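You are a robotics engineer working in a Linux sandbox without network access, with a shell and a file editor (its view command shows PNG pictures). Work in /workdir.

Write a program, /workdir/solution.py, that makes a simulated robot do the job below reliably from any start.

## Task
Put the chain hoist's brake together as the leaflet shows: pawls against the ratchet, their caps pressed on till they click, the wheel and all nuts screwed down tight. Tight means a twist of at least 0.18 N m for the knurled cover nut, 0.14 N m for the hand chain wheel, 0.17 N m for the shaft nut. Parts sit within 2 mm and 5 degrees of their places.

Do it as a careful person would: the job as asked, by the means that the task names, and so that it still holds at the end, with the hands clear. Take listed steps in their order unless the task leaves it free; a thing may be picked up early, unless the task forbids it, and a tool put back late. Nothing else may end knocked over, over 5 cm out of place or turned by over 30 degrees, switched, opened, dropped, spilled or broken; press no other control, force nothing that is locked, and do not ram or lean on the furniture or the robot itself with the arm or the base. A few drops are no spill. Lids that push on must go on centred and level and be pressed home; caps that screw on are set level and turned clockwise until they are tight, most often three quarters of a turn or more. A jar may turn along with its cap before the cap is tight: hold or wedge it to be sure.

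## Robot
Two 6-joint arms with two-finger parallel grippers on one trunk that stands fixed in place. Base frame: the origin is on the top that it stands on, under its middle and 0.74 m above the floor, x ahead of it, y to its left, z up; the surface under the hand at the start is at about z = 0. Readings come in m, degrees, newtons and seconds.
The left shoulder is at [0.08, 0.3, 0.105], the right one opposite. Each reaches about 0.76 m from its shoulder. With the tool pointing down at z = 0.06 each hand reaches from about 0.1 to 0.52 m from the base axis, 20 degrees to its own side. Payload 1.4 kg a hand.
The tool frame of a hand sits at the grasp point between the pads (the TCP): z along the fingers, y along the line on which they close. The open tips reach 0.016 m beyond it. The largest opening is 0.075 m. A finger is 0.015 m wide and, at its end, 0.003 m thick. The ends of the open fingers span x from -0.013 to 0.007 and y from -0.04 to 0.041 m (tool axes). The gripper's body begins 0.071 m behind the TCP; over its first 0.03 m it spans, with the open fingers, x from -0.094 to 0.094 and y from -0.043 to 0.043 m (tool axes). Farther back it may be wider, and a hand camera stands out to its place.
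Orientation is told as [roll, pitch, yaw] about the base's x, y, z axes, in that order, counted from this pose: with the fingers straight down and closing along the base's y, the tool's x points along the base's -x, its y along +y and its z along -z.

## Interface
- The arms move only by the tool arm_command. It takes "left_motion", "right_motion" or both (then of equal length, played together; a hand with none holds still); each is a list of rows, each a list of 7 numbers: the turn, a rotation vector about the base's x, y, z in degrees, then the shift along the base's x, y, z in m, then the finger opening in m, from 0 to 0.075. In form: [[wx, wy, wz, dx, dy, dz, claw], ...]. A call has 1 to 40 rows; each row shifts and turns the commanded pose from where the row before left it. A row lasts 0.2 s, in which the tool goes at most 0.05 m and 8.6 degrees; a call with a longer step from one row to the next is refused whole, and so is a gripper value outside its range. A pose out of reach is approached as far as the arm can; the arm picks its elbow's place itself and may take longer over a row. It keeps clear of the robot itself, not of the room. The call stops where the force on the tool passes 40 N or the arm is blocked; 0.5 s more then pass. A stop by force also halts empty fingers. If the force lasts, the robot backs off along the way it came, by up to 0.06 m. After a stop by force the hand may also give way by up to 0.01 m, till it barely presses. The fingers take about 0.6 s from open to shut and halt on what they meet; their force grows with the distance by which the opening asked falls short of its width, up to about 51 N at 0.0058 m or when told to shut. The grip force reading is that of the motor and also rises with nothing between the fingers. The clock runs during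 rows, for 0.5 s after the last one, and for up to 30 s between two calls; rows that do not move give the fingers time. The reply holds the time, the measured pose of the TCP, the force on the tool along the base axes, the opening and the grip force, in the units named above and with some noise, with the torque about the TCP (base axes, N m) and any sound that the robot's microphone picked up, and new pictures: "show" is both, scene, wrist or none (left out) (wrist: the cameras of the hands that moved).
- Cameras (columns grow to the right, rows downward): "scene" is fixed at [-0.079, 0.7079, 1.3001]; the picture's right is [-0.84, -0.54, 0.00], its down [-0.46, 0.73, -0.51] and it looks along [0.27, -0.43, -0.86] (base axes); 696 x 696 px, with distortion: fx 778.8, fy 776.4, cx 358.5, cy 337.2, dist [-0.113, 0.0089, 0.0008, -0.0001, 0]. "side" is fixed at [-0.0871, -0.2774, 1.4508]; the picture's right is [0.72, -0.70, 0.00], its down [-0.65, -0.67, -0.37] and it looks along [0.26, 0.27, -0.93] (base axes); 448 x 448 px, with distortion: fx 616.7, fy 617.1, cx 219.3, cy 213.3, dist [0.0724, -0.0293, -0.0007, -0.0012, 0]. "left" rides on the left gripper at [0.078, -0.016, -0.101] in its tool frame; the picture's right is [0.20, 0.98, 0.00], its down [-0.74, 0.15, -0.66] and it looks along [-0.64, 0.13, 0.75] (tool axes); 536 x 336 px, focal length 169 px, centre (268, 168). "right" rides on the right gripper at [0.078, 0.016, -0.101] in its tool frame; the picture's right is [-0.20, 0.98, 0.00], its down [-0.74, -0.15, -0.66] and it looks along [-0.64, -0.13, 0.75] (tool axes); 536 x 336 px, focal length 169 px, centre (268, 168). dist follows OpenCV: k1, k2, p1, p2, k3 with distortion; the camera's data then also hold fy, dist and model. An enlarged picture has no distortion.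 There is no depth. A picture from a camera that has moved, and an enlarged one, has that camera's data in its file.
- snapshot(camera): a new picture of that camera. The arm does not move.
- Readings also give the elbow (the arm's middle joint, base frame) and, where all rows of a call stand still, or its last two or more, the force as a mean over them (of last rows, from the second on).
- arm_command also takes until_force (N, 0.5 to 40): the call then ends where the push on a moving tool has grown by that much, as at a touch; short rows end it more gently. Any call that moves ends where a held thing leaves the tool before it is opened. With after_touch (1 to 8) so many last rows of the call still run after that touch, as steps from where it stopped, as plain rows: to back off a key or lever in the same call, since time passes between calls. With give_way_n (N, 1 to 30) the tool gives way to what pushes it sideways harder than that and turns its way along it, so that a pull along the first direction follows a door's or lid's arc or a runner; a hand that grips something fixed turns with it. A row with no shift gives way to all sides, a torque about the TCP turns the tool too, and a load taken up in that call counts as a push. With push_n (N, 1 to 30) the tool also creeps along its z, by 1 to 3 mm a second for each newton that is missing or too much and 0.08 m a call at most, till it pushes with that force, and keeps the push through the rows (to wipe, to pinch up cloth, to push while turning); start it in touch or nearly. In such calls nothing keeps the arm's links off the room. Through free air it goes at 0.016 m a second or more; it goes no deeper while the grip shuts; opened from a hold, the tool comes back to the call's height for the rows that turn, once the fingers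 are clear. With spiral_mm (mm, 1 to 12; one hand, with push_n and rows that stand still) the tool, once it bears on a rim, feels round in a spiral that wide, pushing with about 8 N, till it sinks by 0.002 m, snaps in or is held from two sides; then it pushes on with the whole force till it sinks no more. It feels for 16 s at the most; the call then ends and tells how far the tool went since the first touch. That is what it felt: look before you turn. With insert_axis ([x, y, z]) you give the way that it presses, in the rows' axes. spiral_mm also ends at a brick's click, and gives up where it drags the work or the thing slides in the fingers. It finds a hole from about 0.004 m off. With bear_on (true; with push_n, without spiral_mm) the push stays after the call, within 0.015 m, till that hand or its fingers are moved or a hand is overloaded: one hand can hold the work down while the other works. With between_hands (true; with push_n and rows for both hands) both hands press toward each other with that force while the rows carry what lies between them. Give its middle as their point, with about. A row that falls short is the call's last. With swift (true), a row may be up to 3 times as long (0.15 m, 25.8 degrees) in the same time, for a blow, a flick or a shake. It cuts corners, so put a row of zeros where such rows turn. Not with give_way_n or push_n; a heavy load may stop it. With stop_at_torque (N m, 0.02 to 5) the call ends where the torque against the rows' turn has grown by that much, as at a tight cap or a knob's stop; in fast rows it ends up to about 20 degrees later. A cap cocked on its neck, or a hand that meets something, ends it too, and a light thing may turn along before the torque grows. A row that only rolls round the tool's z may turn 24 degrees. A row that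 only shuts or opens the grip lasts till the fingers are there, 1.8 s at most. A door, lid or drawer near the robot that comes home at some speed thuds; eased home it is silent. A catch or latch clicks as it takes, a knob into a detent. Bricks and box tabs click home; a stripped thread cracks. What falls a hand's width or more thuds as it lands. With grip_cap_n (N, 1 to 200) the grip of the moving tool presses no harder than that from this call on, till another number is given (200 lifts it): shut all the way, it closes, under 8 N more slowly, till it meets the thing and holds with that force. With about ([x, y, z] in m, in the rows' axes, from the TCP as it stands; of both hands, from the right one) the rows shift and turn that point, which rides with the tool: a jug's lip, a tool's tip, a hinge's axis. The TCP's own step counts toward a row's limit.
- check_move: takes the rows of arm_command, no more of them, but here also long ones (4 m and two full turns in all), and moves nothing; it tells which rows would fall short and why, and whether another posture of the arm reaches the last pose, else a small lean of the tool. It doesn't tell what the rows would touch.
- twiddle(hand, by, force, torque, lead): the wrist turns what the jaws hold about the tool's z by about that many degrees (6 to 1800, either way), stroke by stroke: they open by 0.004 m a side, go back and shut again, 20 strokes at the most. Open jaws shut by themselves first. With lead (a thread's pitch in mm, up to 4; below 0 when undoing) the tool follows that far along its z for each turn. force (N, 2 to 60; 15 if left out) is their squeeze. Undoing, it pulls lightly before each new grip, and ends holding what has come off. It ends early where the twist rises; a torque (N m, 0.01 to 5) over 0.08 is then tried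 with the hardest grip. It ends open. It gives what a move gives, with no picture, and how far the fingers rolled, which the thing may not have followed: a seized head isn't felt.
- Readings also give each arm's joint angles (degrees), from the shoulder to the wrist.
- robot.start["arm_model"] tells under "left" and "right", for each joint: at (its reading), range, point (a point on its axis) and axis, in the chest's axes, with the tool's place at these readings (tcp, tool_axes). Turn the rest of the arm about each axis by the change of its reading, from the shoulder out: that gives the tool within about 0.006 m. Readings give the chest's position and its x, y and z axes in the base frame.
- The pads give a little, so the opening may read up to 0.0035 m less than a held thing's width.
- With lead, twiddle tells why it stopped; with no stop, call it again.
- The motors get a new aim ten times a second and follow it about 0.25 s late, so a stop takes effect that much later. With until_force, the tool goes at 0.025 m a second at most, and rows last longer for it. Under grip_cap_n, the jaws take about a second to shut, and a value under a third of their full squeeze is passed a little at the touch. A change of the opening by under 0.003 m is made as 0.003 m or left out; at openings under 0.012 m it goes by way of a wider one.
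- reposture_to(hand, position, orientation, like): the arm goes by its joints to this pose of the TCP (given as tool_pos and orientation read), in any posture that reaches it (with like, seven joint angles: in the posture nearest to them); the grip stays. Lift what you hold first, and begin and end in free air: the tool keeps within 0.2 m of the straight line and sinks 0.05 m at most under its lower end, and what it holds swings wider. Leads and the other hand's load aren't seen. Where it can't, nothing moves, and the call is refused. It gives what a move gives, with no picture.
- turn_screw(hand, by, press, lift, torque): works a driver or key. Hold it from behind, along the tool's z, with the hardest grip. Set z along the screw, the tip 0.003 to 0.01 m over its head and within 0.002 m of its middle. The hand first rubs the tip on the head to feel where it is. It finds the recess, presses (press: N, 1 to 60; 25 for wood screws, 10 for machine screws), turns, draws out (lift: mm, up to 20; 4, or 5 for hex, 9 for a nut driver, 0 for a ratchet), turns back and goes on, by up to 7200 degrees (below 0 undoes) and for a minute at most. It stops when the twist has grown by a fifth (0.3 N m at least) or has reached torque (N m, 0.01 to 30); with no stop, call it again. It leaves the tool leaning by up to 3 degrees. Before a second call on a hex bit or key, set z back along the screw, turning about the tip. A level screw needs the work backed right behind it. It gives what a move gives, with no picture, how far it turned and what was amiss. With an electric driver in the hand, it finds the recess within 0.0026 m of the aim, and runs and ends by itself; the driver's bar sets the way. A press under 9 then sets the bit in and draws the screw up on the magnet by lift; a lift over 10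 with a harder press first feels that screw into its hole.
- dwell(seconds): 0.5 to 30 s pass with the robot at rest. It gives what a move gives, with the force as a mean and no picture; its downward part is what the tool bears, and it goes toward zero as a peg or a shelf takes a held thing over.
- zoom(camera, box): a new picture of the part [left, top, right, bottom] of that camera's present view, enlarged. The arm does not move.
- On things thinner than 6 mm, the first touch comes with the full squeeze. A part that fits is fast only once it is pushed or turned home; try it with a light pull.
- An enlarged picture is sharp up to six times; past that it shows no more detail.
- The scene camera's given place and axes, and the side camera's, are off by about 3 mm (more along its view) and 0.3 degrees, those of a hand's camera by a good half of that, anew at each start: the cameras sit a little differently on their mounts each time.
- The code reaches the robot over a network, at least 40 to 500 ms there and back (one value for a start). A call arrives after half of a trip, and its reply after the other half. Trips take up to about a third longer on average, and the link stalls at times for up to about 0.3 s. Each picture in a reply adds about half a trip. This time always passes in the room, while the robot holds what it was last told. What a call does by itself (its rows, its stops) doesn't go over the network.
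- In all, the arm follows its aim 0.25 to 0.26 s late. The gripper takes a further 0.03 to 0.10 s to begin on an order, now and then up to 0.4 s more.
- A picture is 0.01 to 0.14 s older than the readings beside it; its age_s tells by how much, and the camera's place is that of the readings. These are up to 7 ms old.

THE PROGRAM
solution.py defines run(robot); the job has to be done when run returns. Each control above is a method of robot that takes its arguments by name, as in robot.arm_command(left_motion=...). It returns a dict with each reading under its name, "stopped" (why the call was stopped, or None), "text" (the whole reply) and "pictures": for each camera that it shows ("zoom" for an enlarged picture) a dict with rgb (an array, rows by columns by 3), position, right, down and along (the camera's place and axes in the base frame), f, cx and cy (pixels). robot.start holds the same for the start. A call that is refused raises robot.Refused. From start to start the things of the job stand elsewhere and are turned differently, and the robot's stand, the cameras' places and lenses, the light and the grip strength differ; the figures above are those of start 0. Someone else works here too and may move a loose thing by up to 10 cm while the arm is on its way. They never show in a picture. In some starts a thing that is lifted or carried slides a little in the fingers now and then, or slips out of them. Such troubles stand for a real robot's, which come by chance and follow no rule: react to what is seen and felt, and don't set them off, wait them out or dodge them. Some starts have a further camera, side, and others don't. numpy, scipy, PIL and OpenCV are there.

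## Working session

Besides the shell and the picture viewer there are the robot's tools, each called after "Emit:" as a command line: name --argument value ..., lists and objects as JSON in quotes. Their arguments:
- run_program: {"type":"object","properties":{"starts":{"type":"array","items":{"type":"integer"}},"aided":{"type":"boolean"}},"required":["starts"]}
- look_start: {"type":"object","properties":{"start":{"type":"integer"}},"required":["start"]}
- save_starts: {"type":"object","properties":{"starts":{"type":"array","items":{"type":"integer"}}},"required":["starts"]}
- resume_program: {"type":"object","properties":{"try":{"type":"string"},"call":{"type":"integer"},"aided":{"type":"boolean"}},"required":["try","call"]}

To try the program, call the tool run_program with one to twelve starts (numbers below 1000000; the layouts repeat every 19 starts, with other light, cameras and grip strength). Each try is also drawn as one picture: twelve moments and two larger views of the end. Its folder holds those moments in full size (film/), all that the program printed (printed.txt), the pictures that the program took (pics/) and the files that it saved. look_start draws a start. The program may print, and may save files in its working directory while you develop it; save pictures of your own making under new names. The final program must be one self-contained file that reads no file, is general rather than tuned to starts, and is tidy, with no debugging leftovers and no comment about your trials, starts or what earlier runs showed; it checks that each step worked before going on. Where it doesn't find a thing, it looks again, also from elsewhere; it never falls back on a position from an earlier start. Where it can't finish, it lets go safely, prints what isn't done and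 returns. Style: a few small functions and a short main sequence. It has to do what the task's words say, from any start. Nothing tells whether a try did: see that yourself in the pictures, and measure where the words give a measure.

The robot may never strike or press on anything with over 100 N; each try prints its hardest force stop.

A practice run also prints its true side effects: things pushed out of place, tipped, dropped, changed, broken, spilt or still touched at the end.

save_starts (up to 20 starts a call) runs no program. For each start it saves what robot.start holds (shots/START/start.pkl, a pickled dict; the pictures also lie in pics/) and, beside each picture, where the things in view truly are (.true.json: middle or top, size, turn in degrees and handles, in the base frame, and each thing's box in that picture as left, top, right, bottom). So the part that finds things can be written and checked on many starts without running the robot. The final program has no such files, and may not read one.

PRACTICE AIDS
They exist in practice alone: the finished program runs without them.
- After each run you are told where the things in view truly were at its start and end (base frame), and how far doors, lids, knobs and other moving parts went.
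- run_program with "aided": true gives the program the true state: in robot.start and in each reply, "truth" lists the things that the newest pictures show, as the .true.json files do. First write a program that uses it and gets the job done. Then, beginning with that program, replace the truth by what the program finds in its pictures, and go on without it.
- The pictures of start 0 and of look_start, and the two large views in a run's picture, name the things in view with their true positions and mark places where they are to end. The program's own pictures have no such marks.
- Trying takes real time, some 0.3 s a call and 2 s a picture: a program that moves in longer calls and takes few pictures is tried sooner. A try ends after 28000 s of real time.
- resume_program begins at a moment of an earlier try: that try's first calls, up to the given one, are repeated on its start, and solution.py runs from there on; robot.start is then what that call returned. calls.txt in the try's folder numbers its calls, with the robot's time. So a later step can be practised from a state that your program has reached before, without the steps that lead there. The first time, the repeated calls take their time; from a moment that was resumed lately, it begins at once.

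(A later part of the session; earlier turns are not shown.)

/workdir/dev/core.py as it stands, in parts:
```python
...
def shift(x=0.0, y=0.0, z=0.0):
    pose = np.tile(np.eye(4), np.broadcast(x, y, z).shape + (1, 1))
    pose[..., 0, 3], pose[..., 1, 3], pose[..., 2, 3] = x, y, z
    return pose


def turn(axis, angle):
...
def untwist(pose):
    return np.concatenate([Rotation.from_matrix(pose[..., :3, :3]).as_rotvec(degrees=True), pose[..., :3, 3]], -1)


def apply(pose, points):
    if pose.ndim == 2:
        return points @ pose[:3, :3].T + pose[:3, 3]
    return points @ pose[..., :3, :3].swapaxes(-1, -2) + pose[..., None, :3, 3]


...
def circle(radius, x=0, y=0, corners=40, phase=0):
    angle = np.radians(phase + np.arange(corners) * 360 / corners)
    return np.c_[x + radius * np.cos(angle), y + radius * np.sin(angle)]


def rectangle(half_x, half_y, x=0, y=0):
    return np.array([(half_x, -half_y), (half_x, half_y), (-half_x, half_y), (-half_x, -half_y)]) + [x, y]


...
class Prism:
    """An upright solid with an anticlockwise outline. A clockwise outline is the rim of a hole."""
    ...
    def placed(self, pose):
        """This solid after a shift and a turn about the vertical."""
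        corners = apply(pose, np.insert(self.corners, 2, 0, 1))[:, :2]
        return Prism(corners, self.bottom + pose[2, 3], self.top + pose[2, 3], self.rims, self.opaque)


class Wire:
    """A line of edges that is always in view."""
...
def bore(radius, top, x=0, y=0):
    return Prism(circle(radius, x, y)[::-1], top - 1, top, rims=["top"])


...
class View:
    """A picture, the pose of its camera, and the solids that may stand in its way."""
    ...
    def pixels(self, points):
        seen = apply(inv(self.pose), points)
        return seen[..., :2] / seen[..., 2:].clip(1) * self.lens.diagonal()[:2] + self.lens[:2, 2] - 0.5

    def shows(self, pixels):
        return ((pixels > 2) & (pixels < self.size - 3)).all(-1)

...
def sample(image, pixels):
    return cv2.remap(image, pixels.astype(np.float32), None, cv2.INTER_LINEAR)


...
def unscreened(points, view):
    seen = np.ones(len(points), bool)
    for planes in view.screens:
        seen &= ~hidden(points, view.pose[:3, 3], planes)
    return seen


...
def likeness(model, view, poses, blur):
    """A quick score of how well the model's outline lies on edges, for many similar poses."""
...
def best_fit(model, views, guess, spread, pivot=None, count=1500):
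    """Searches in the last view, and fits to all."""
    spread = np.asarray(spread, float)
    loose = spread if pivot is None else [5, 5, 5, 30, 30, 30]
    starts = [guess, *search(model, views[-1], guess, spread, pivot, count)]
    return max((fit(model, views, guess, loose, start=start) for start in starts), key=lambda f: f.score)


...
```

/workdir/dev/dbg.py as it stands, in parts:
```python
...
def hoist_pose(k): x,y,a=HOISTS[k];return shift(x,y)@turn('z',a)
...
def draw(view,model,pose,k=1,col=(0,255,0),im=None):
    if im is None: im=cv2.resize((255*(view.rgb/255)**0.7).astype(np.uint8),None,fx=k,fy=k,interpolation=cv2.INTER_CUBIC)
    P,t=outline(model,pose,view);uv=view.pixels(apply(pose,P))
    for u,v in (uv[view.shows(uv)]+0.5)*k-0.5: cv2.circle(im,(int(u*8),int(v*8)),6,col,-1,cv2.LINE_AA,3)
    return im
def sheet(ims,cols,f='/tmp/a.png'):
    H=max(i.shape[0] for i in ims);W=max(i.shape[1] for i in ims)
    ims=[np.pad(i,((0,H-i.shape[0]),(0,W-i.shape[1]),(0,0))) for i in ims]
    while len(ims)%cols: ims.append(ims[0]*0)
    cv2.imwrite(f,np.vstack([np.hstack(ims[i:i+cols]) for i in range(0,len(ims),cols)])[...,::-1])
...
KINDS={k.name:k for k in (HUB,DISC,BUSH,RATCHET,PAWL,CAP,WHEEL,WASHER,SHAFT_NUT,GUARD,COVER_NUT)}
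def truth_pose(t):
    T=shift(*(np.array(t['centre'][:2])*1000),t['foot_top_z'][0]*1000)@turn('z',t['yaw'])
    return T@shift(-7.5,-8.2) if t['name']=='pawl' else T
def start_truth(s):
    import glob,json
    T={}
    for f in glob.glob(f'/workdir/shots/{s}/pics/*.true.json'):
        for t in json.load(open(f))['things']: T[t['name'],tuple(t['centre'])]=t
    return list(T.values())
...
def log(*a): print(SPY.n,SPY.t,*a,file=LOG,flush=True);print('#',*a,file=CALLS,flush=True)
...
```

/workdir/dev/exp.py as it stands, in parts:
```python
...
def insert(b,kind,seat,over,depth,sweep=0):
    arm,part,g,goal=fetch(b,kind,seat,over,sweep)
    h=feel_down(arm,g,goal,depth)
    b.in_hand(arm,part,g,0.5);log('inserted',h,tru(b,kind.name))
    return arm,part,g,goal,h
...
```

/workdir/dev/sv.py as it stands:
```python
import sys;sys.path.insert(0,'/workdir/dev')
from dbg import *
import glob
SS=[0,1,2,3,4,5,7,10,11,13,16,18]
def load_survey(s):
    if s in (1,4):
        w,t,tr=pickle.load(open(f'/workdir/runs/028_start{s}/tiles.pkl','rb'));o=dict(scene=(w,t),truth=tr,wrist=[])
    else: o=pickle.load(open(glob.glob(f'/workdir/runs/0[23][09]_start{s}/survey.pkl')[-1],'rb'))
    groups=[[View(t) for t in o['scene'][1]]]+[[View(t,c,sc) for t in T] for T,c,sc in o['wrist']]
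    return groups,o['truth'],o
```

View /tmp/a.png

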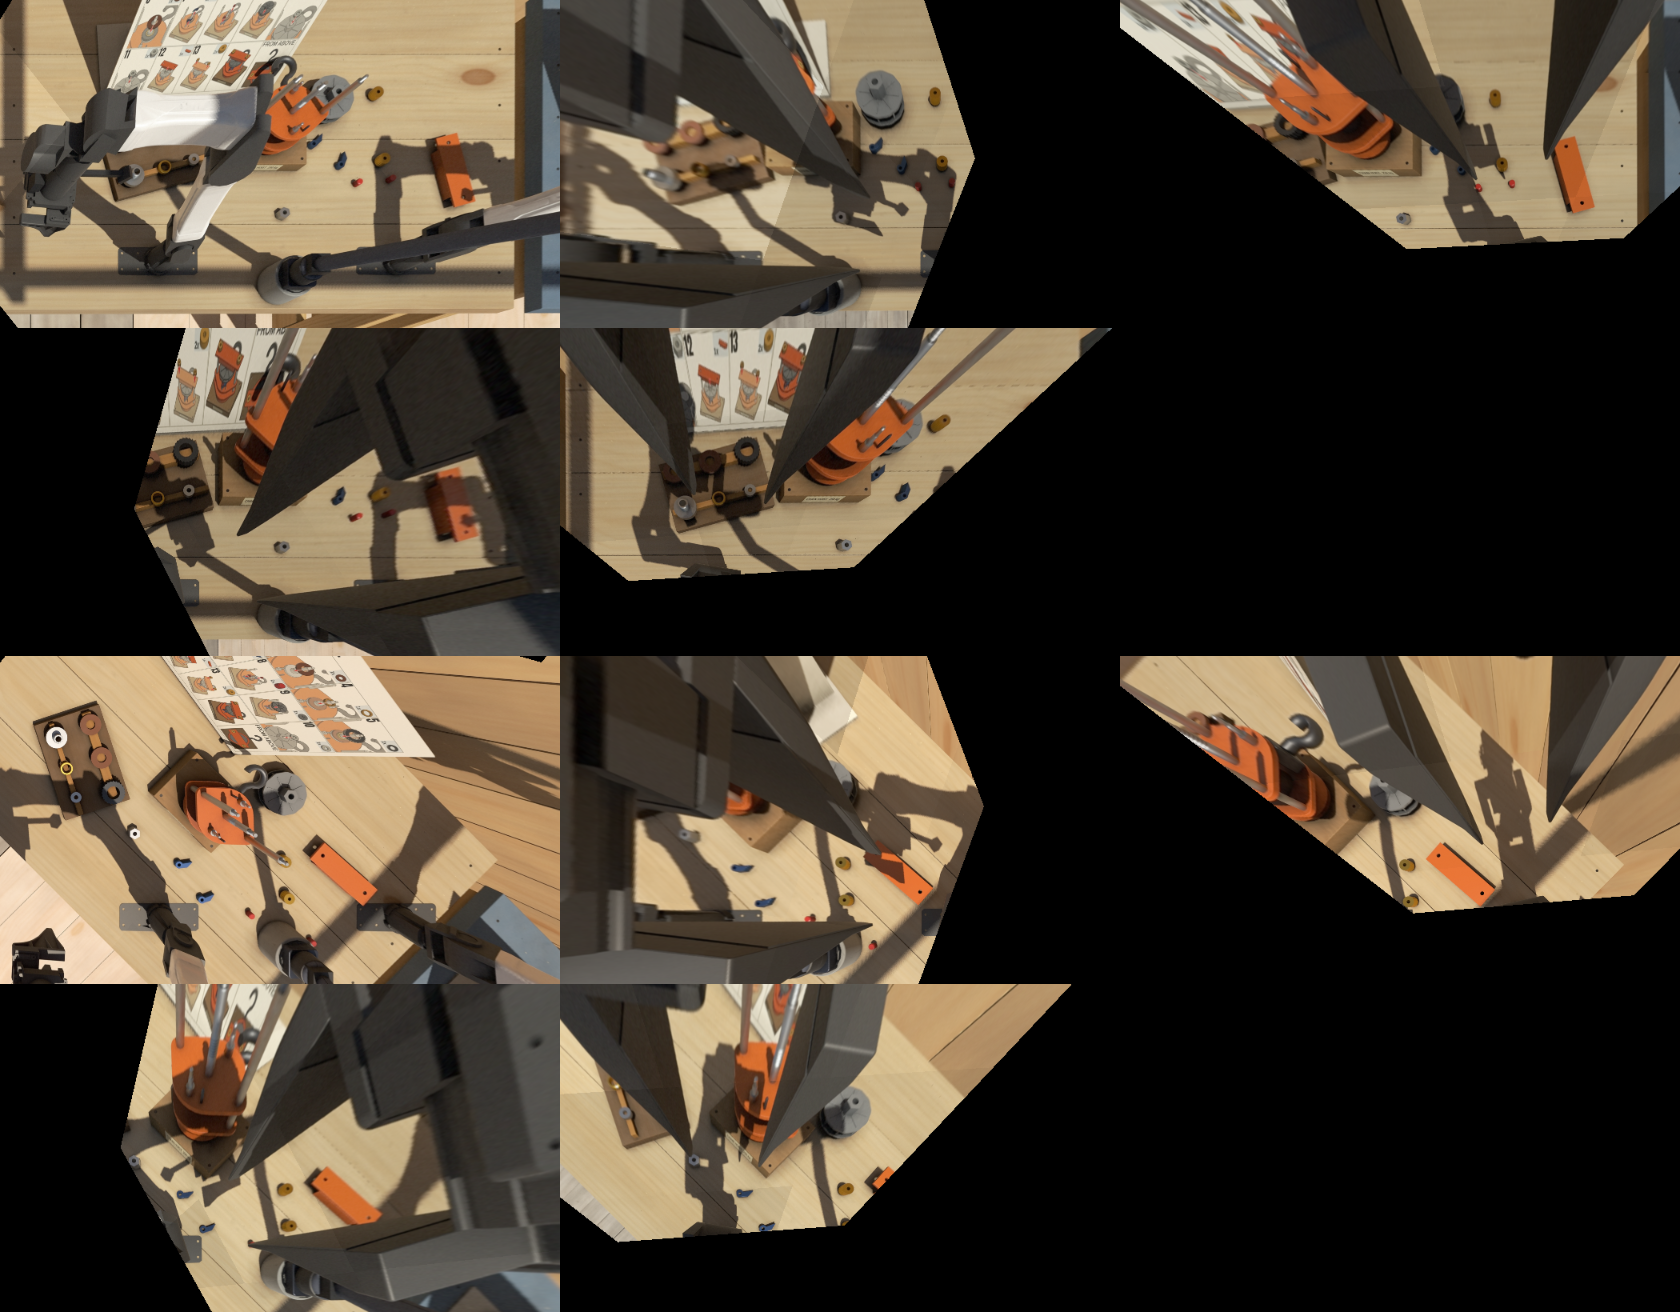

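```bash
cd /workdir; cat > /tmp/t.py <<'E'
import sys;sys.path.insert(0,'/workdir/dev')
from sv import *
import collections
G=np.stack([*np.meshgrid(np.arange(520,100,-10.),np.arange(500,-500,-10.),indexing='ij'),np.full((42,100),0.)],-1).reshape(-1,3)
def chroma(c): l=np.log(c+8);return np.stack([l[...,0]-l[...,1],l[...,2]-l[...,1],l[...,1]],-1)
def pts(kind):
    if kind is PAWL: return np.array([(6.5,0,8),(0,6.5,8),(-6.5,0,8),(0,-6.5,8),(11,5,8),(15,10,8)])
    if kind is GUARD: return np.array([(x,y,17) for x in (-50,0,50) for y in (-15,15)])
    r,z={CAP:(3,12),COVER_NUT:(9,13),SHAFT_NUT:(9,11),WHEEL:(38,25),DISC:(19,3),RATCHET:(21,6),HUB:(19,6),BUSH:(13,6),WASHER:(9,4)}[kind]
    return np.insert(circle(r,corners=12),2,z,1)
S=collections.defaultdict(list)
for s in SS:
    groups,tr,o=load_survey(s)
    for gi,g in enumerate(groups):
        tb=[]
        for v in g:
            px=v.pixels(G);m=v.shows(px)&unscreened(G,v)
            if m.any(): tb.append(chroma(sample(v.image,px[m][None]))[0])
        tb=np.vstack(tb);tb=tb[tb[:,2]>np.median(tb[:,2])];ref=np.median(tb,0);S['table',gi>0].append(ref)
        for t in tr:
            if t['name'] not in KINDS: 
                P=apply(truth_pose(t),np.array([(x,y,12) for x in (-100,-40,40,100) for y in (0,-75)]))
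            else: P=apply(truth_pose(t),pts(KINDS[t['name']]))
            for v in g:
                px=v.pixels(P)
                if v.shows(px).all() and unscreened(P,v).all(): S[t['name'],gi>0].append(np.median(chroma(sample(v.image,px[None]))[0],0)-ref);break
        if s!=10:
            P=apply(hoist_pose(s),np.insert(circle(25,corners=12),2,85,1))
            for v in g:
                px=v.pixels(P)
                if v.shows(px).all() and unscreened(P,v).all(): S['hoist',gi>0].append(np.median(chroma(sample(v.image,px[None]))[0],0)-ref);break
im=np.full((900,1100,3),255,np.uint8);names=sorted({k[0] for k in S})
cols={'pawl':(0,0,255),'pawl cap':(255,0,0),'knurled cover nut':(170,140,0),'shaft nut':(0,0,0),'hand chain wheel':(150,150,150),'wheel guard':(255,140,0),'hoist':(255,0,255),'brake parts rest':(0,160,0),'friction disc':(0,200,200)}
for n in names:
    for w in (0,1):
        a=np.array(S[n,w]);print(f'{n[:12]:12}',w,len(a),np.median(a,0),np.percentile(a,10,axis=0),np.percentile(a,90,axis=0))
        if n in cols:
            for p in a: cv2.circle(im,(int(400+p[0]*380),int(480-p[1]*380)),4,cols[n],-1 if w==0 else 1)
cv2.drawMarker(im,(400,480),(0,0,0));cv2.imwrite('/tmp/a.png',im[...,::-1])
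E
python3 /tmp/t.py | grep -v -e '^brake hub' -e ^bronze -e ^check -e ^ratchet
```

```text
brake parts  0 7 [ 0.13 -0.03 -0.83] [ 0.11 -0.08 -0.94] [ 0.18 -0.01 -0.8 ]
brake parts  1 1 [ 0.14  0.02 -1.33] [ 0.14  0.02 -1.33] [ 0.14  0.02 -1.33]
friction dis 0 24 [ 0.36 -0.01 -0.87] [ 0.3  -0.07 -1.11] [ 0.4   0.02 -0.82]
friction dis 1 12 [ 0.35 -0.01 -0.87] [ 0.29 -0.06 -1.99] [ 0.41  0.05 -0.63]
hand chain w 0 12 [-0.14  0.26 -0.35] [-0.15  0.21 -0.43] [-0.11  0.3  -0.23]
hand chain w 1 9 [-0.14  0.26 -0.42] [-0.15  0.09 -0.62] [ 0.09  0.3  -0.37]
hoist        0 11 [ 0.68 -0.45 -0.68] [ 0.43 -0.61 -0.74] [ 0.74 -0.16 -0.37]
hoist        1 11 [ 0.71 -0.56 -0.69] [ 0.61 -0.67 -0.74] [ 0.74 -0.31 -0.53]
knurled cove 0 24 [ 0.19 -0.7  -0.72] [-0.01 -0.83 -1.13] [0.28 0.01 0.09]
knurled cove 1 34 [ 0.33 -0.91 -0.88] [ 0.1  -1.03 -0.98] [ 0.38 -0.43 -0.69]
pawl         0 24 [-0.44  0.63 -1.04] [-0.54  0.08 -1.51] [-0.03  0.82  0.  ]
pawl         1 50 [-0.4   0.68 -1.27] [-0.51  0.41 -1.49] [-0.14  0.8  -0.79]
pawl cap     0 24 [ 0.67  0.14 -0.77] [ 0.   -0.   -1.32] [ 1.27  0.22 -0.01]
pawl cap     1 34 [ 0.85  0.15 -1.36] [ 0.22  0.02 -2.01] [ 1.35  0.31 -0.51]
shaft nut    0 12 [-0.11  0.25 -0.29] [-0.22  0.08 -0.78] [-0.01  0.42  0.27]
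shaft nut    1 22 [-0.13  0.32 -0.51] [-0.18  0.22 -0.89] [-0.06  0.37 -0.03]
table        0 12 [ 0.14 -0.28  5.15] [ 0.11 -0.35  5.  ] [ 0.2  -0.23  5.31]
table        1 36 [ 0.16 -0.28  5.15] [ 0.13 -0.36  4.96] [ 0.2  -0.2   5.32]
wheel guard  0 12 [ 0.67 -0.48 -0.61] [ 0.54 -0.67 -0.96] [ 0.73 -0.27 -0.46]
wheel guard  1 11 [ 0.72 -0.59 -0.63] [ 0.45 -0.75 -0.68] [ 0.75 -0.34 -0.58]
```

View /tmp/a.png

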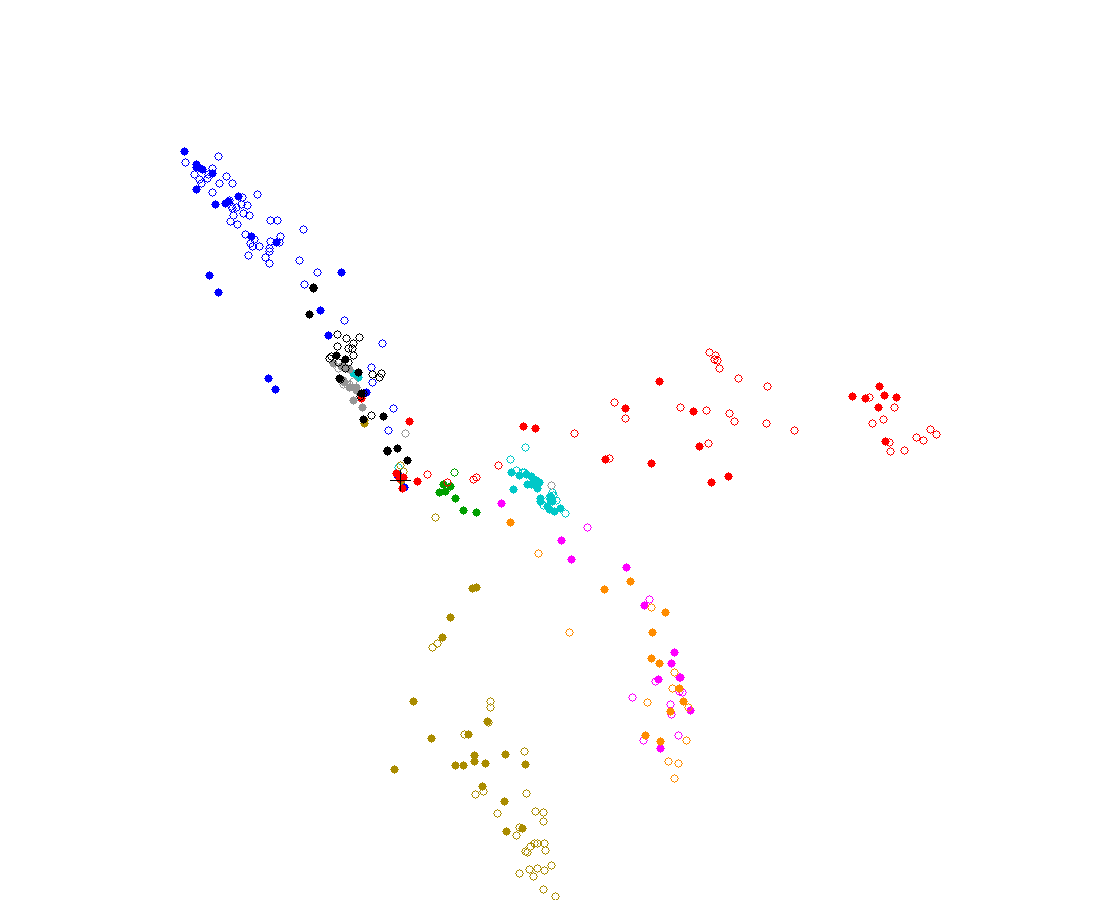

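```bash
cd /workdir; cat >> dev/sv.py <<'E'
def pano(views,box=None,f=None):
    """stitches tiles of one camera into one picture dict; box in normalised coordinates"""
    f=f or views[0].lens[0,0]
    if box is None:
        c=np.array([(k*v.size-v.lens[:2,2])/v.lens.diagonal()[:2] for v in views for k in (0,1)]);box=[*c.min(0),*c.max(0)]
    W,H=int((box[2]-box[0])*f),int((box[3]-box[1])*f);cx,cy=-box[0]*f,-box[1]*f
    n=np.stack(np.meshgrid((np.arange(W)+.5-cx)/f,(np.arange(H)+.5-cy)/f),-1);im=np.zeros((H,W,3),np.float32);w=np.zeros((H,W),np.float32)
    for v in views:
        px=n*v.lens.diagonal()[:2]+v.lens[:2,2]-.5;d=np.minimum(px,v.size-1-px).min(-1).clip(0).astype(np.float32)
        if d.any():
            k=v.lens[0,0]/f;src=v.rgb.astype(np.float32);src=cv2.GaussianBlur(src,(0,0),0.5*k) if k>1.2 else src
            im+=sample(src,px)*d[...,None];w+=d
    return dict(rgb=(im/w.clip(1e-6)[...,None]).astype(np.uint8),f=f,cx=cx,cy=cy)
def crop(views,point,radius,px=500):
    s=apply(inv(views[0].pose),np.array(point,float)[:3]);c=s[:2]/s[2];h=radius/s[2]
    return View(pano(views,[*c-h,*c+h],px/2/h),views[0].pose)
E
cat > /tmp/t.py <<'E'
import sys;sys.path.insert(0,'/workdir/dev')
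from sv import *
import json
for s in range(19):
    print(s,[(t['centre'],t['yaw']) for t in start_truth(s) if 'brake leaf' in t['name']],end=';')
print([t for t in start_truth(0) if 'leaflet' in t['name'] or 'rest' in t['name']])
ims=[]
for s in (2,4,7):
    groups,tr,o=load_survey(s);H=hoist_pose(s)
    v=crop(groups[0],H[:3,3]+[20,0,60],190,520);f=best_fit(HOIST,[v],H,[.2,.2,2,6,6,1]);print(s,f.score,untwist(inv(H)@f.pose))
    ims.append(draw(v,HOIST+HOIST_BOARD,f.pose))
for s in (2,4,7):
    groups,tr,o=load_survey(s);R=[truth_pose(t) for t in tr if 'rest' in t['name']][0]
    model=REST+[x.placed(inv(R)@truth_pose(t)) for t in tr if t['name'] in KINDS and t['foot_top_z'][0]>.015 for x in KINDS[t['name']].model]
    v=crop(groups[0],R[:3,3],160,520);f=best_fit(model,[v],R,[.2,.2,2,6,6,1]);print(s,f.score,untwist(inv(R)@f.pose))
    ims.append(draw(v,model,f.pose))
print([(t['name'],(inv(R)@truth_pose(t))[:3,3]) for t in tr if t['foot_top_z'][0]>.015])
sheet(ims,3)
E
python3 /tmp/t.py
```

```text
0 [];1 [];2 [];3 [];4 [];5 [];6 [];7 [];8 [];9 [];10 [];11 [];12 [];13 [];14 [];15 [];16 [];17 [];18 [];[{'name': 'brake parts rest', 'centre': [0.348, 0.354, 0.011], 'size': [0.25, 0.17, 0.021], 'yaw': -123.0, 'tilt': 0, 'foot_top_z': [0.0, 0.021], 'box': [197, 0, 447, 165]}]
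2 0.6118357563883783 [-0.01  0.05  0.28  1.04  0.01 -2.78]
4 0.6801811887939528 [ 0.06  0.14 -0.27 -3.48 -0.52 -1.36]
7 0.643582712635071 [-0.4  -0.11  0.17  2.59 -0.19 -4.73]
2 0.5765737429337346 [ 0.25  0.03  0.38 -0.1   0.94 -1.77]
4 0.5339911648360283 [-0.03 -0.14 -0.18 -0.01 -1.49 -2.64]
7 0.6374349634806485 [ 0.19 -0.5   0.24  0.4   2.67 -7.49]
[('brake hub', array([-85.07, -45.04,  21.  ])), ('friction disc', array([-88.35,  44.95,  21.  ])), ('friction disc', array([-2.14, 44.96, 21.  ])), ('bronze bush', array([ -4.91, -44.45,  21.  ])), ('ratchet ring', array([87.06, 45.18, 21.  ])), ('check washer', array([ 70.25, -44.21,  21.  ]))]
```

View /tmp/a.png

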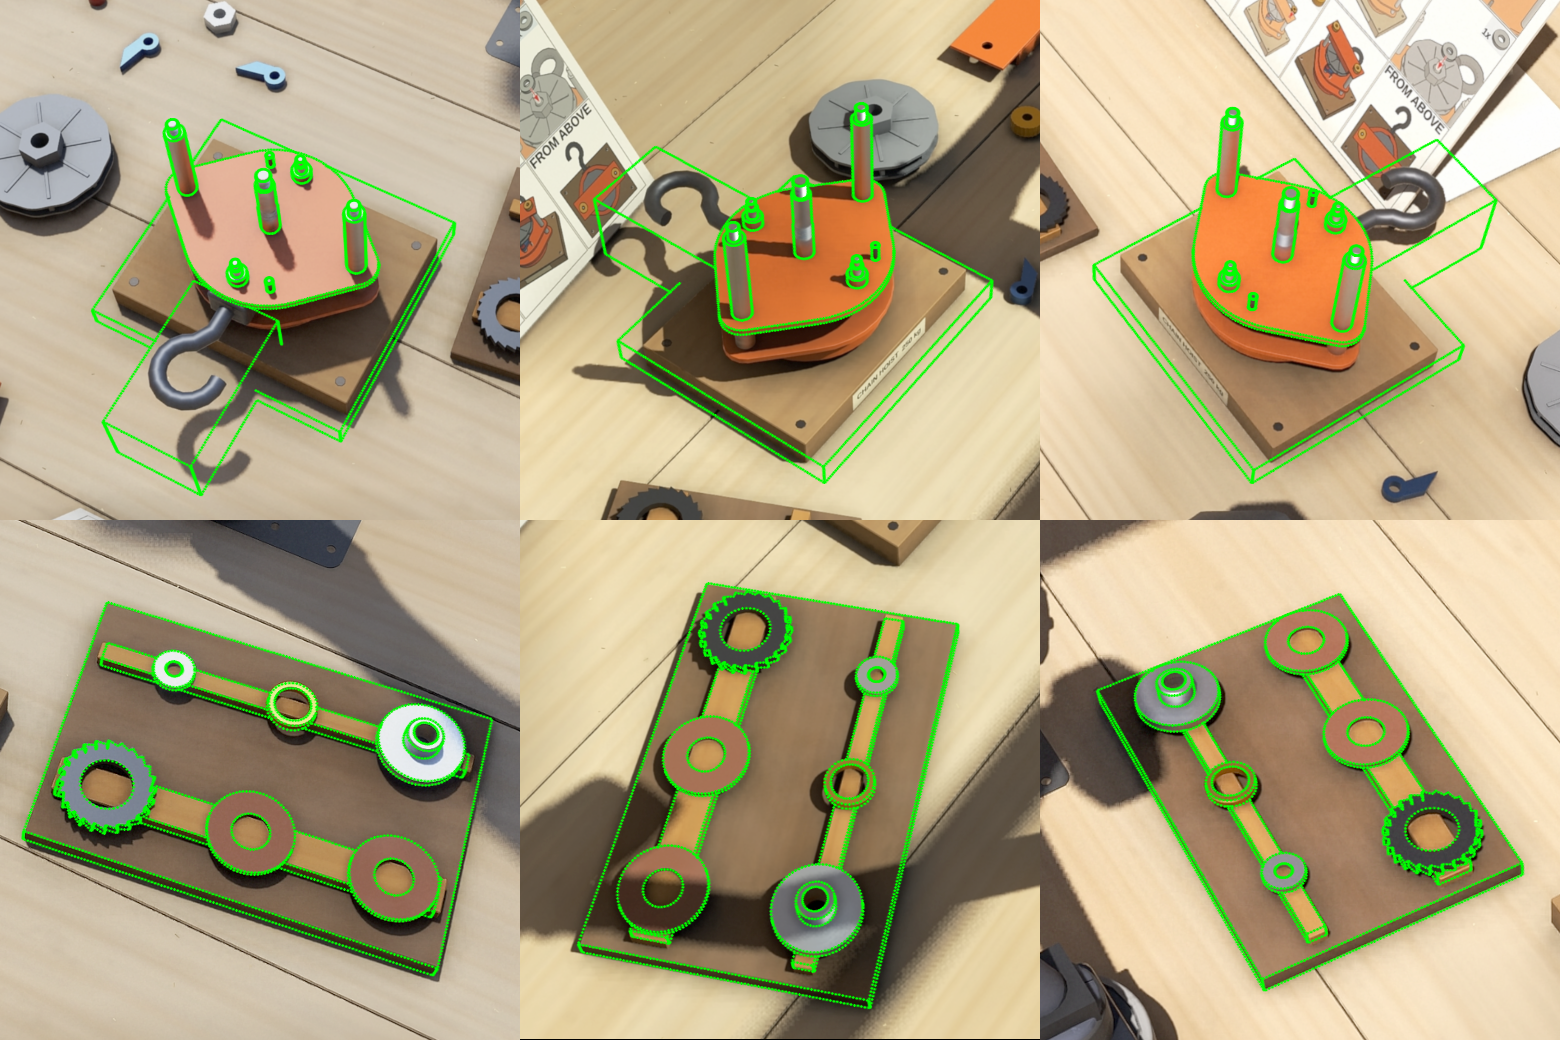

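```bash
cd /workdir; grep -h -o '{"name": "hoist brake leaflet"[^}]*}' -r start0 shots runs/02*/ 2>/dev/null --include=*.json | head -3; cat > /tmp/t.py <<'E'
import sys;sys.path.insert(0,'/workdir/dev')
from sv import *
D=[]
for s in (2,4,7,0,13,11):
    groups,tr,o=load_survey(s);H=hoist_pose(s)
    print([t for t in o.get('truth2',[]) if 'leaflet' in t['name']])
    v=crop(groups[0],H[:3,3]+[20,0,60],190,620);f=best_fit(HOIST,[v],H,[.2,.2,2,6,6,1]);v.screens=[rod(66,22,85).placed(f.pose).planes];D.append((v,f.pose))
def sc(m): return sum(likeness(m,v,p[None],1.0)[0] for v,p in D)
r=sorted((sc([Prism(rectangle(a,b),0,h)]),a,b,h) for a in range(70,92,2) for b in range(84,104,2) for h in range(16,32,2))[-3:];print(r)
r2=sorted((sc([rod(rr,h-.5,h,x,y,rims=['top']),bore(rr-9,h,x,y)]),rr,h,x,y) for rr in range(24,34,2) for h in range(56,76,3) for x in range(108,134,3) for y in (-4,0,4))[-3:];print(r2)
groups,tr,o=load_survey(16);print([t for t in o['truth2'] if 'leaflet' in t['name']])
E
python3 /tmp/t.py
```

```text
[]
[]
[]
[]
[]
[]
[(np.float64(3.4128274427859613), 74, 100, 22), (np.float64(3.420465291467853), 74, 100, 24), (np.float64(3.43302842269582), 76, 100, 24)]
[(np.float64(2.893239652512197), 26, 65, 120, 0), (np.float64(2.900561747794776), 28, 68, 117, 0), (np.float64(2.917137813822932), 26, 68, 120, 0)]
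[]
```

```bash
cd /workdir; cat > /tmp/t.py <<'E'
import sys;sys.path.insert(0,'/workdir/dev')
from sv import *
D=[]
for s,c in ((16,(564,239)),(0,(671,267)),(1,(594,432))):
    groups,tr,o=load_survey(s);v=crop(groups[0],[*c,133],290,520);D.append((v,c))
def mk(w,d,h): return [Wire([(0,-w,3),(0,w,3),(d,w,h),(d,-w,h),(0,-w,3)],[30,22,30,22])]
res=[]
for w in range(170,215,6):
  for d in range(70,170,12):
    for h in (260,266):
        m=mk(w,d,h);tot=0;ps=[]
        for v,c in D:
            g=np.array(np.meshgrid(np.arange(-120,-30,4.),np.arange(-24,25,4.),np.arange(-24,25,1.5))).reshape(3,-1)
            poses=shift(*c)@turn('z',g[2])@shift(g[0],g[1]);l=likeness(m,v,poses,3);tot+=l.max();ps.append(g[:,l.argmax()])
        res.append((tot,w,d,h,ps))
res.sort(key=lambda r:-r[0]);print(*res[:4],sep='\n')
_,w,d,h,ps=res[0];ims=[]
for (v,c),g in zip(D,ps):
    p=shift(*c)@turn('z',g[2])@shift(g[0],g[1]);f=fit(mk(w,d,h),[v],p,[.2,.2,2,6,6,1],(4,3,2));ims.append(draw(v,mk(w,d,h),f.pose));print(f.score)
sheet(ims,3)
E
time python3 /tmp/t.py
```

```text
(np.float64(1.3479860552850575), 212, 154, 260, [array([-80.,  -4.,   3.]), array([-88. , -12. ,  -1.5]), array([-100.,    0.,    3.])])
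(np.float64(1.3335031286438164), 206, 154, 260, [array([-80.,   0.,   3.]), array([-88. ,  -8. ,  -1.5]), array([-100. ,    4. ,    1.5])])
(np.float64(1.3021779984406574), 212, 142, 266, [array([-76. ,   0. ,   4.5]), array([-84., -12.,   0.]), array([-100. ,    8. ,    4.5])])
(np.float64(1.2691132187387635), 206, 142, 266, [array([-76.,   4.,   3.]), array([-84. ,  -8. ,  -1.5]), array([-96.,   8.,   3.])])
0.705567221625004
0.8906348807498029
0.5716485345268048
real	0m59.699s
user	0m50.223s
sys	0m4.923s
```

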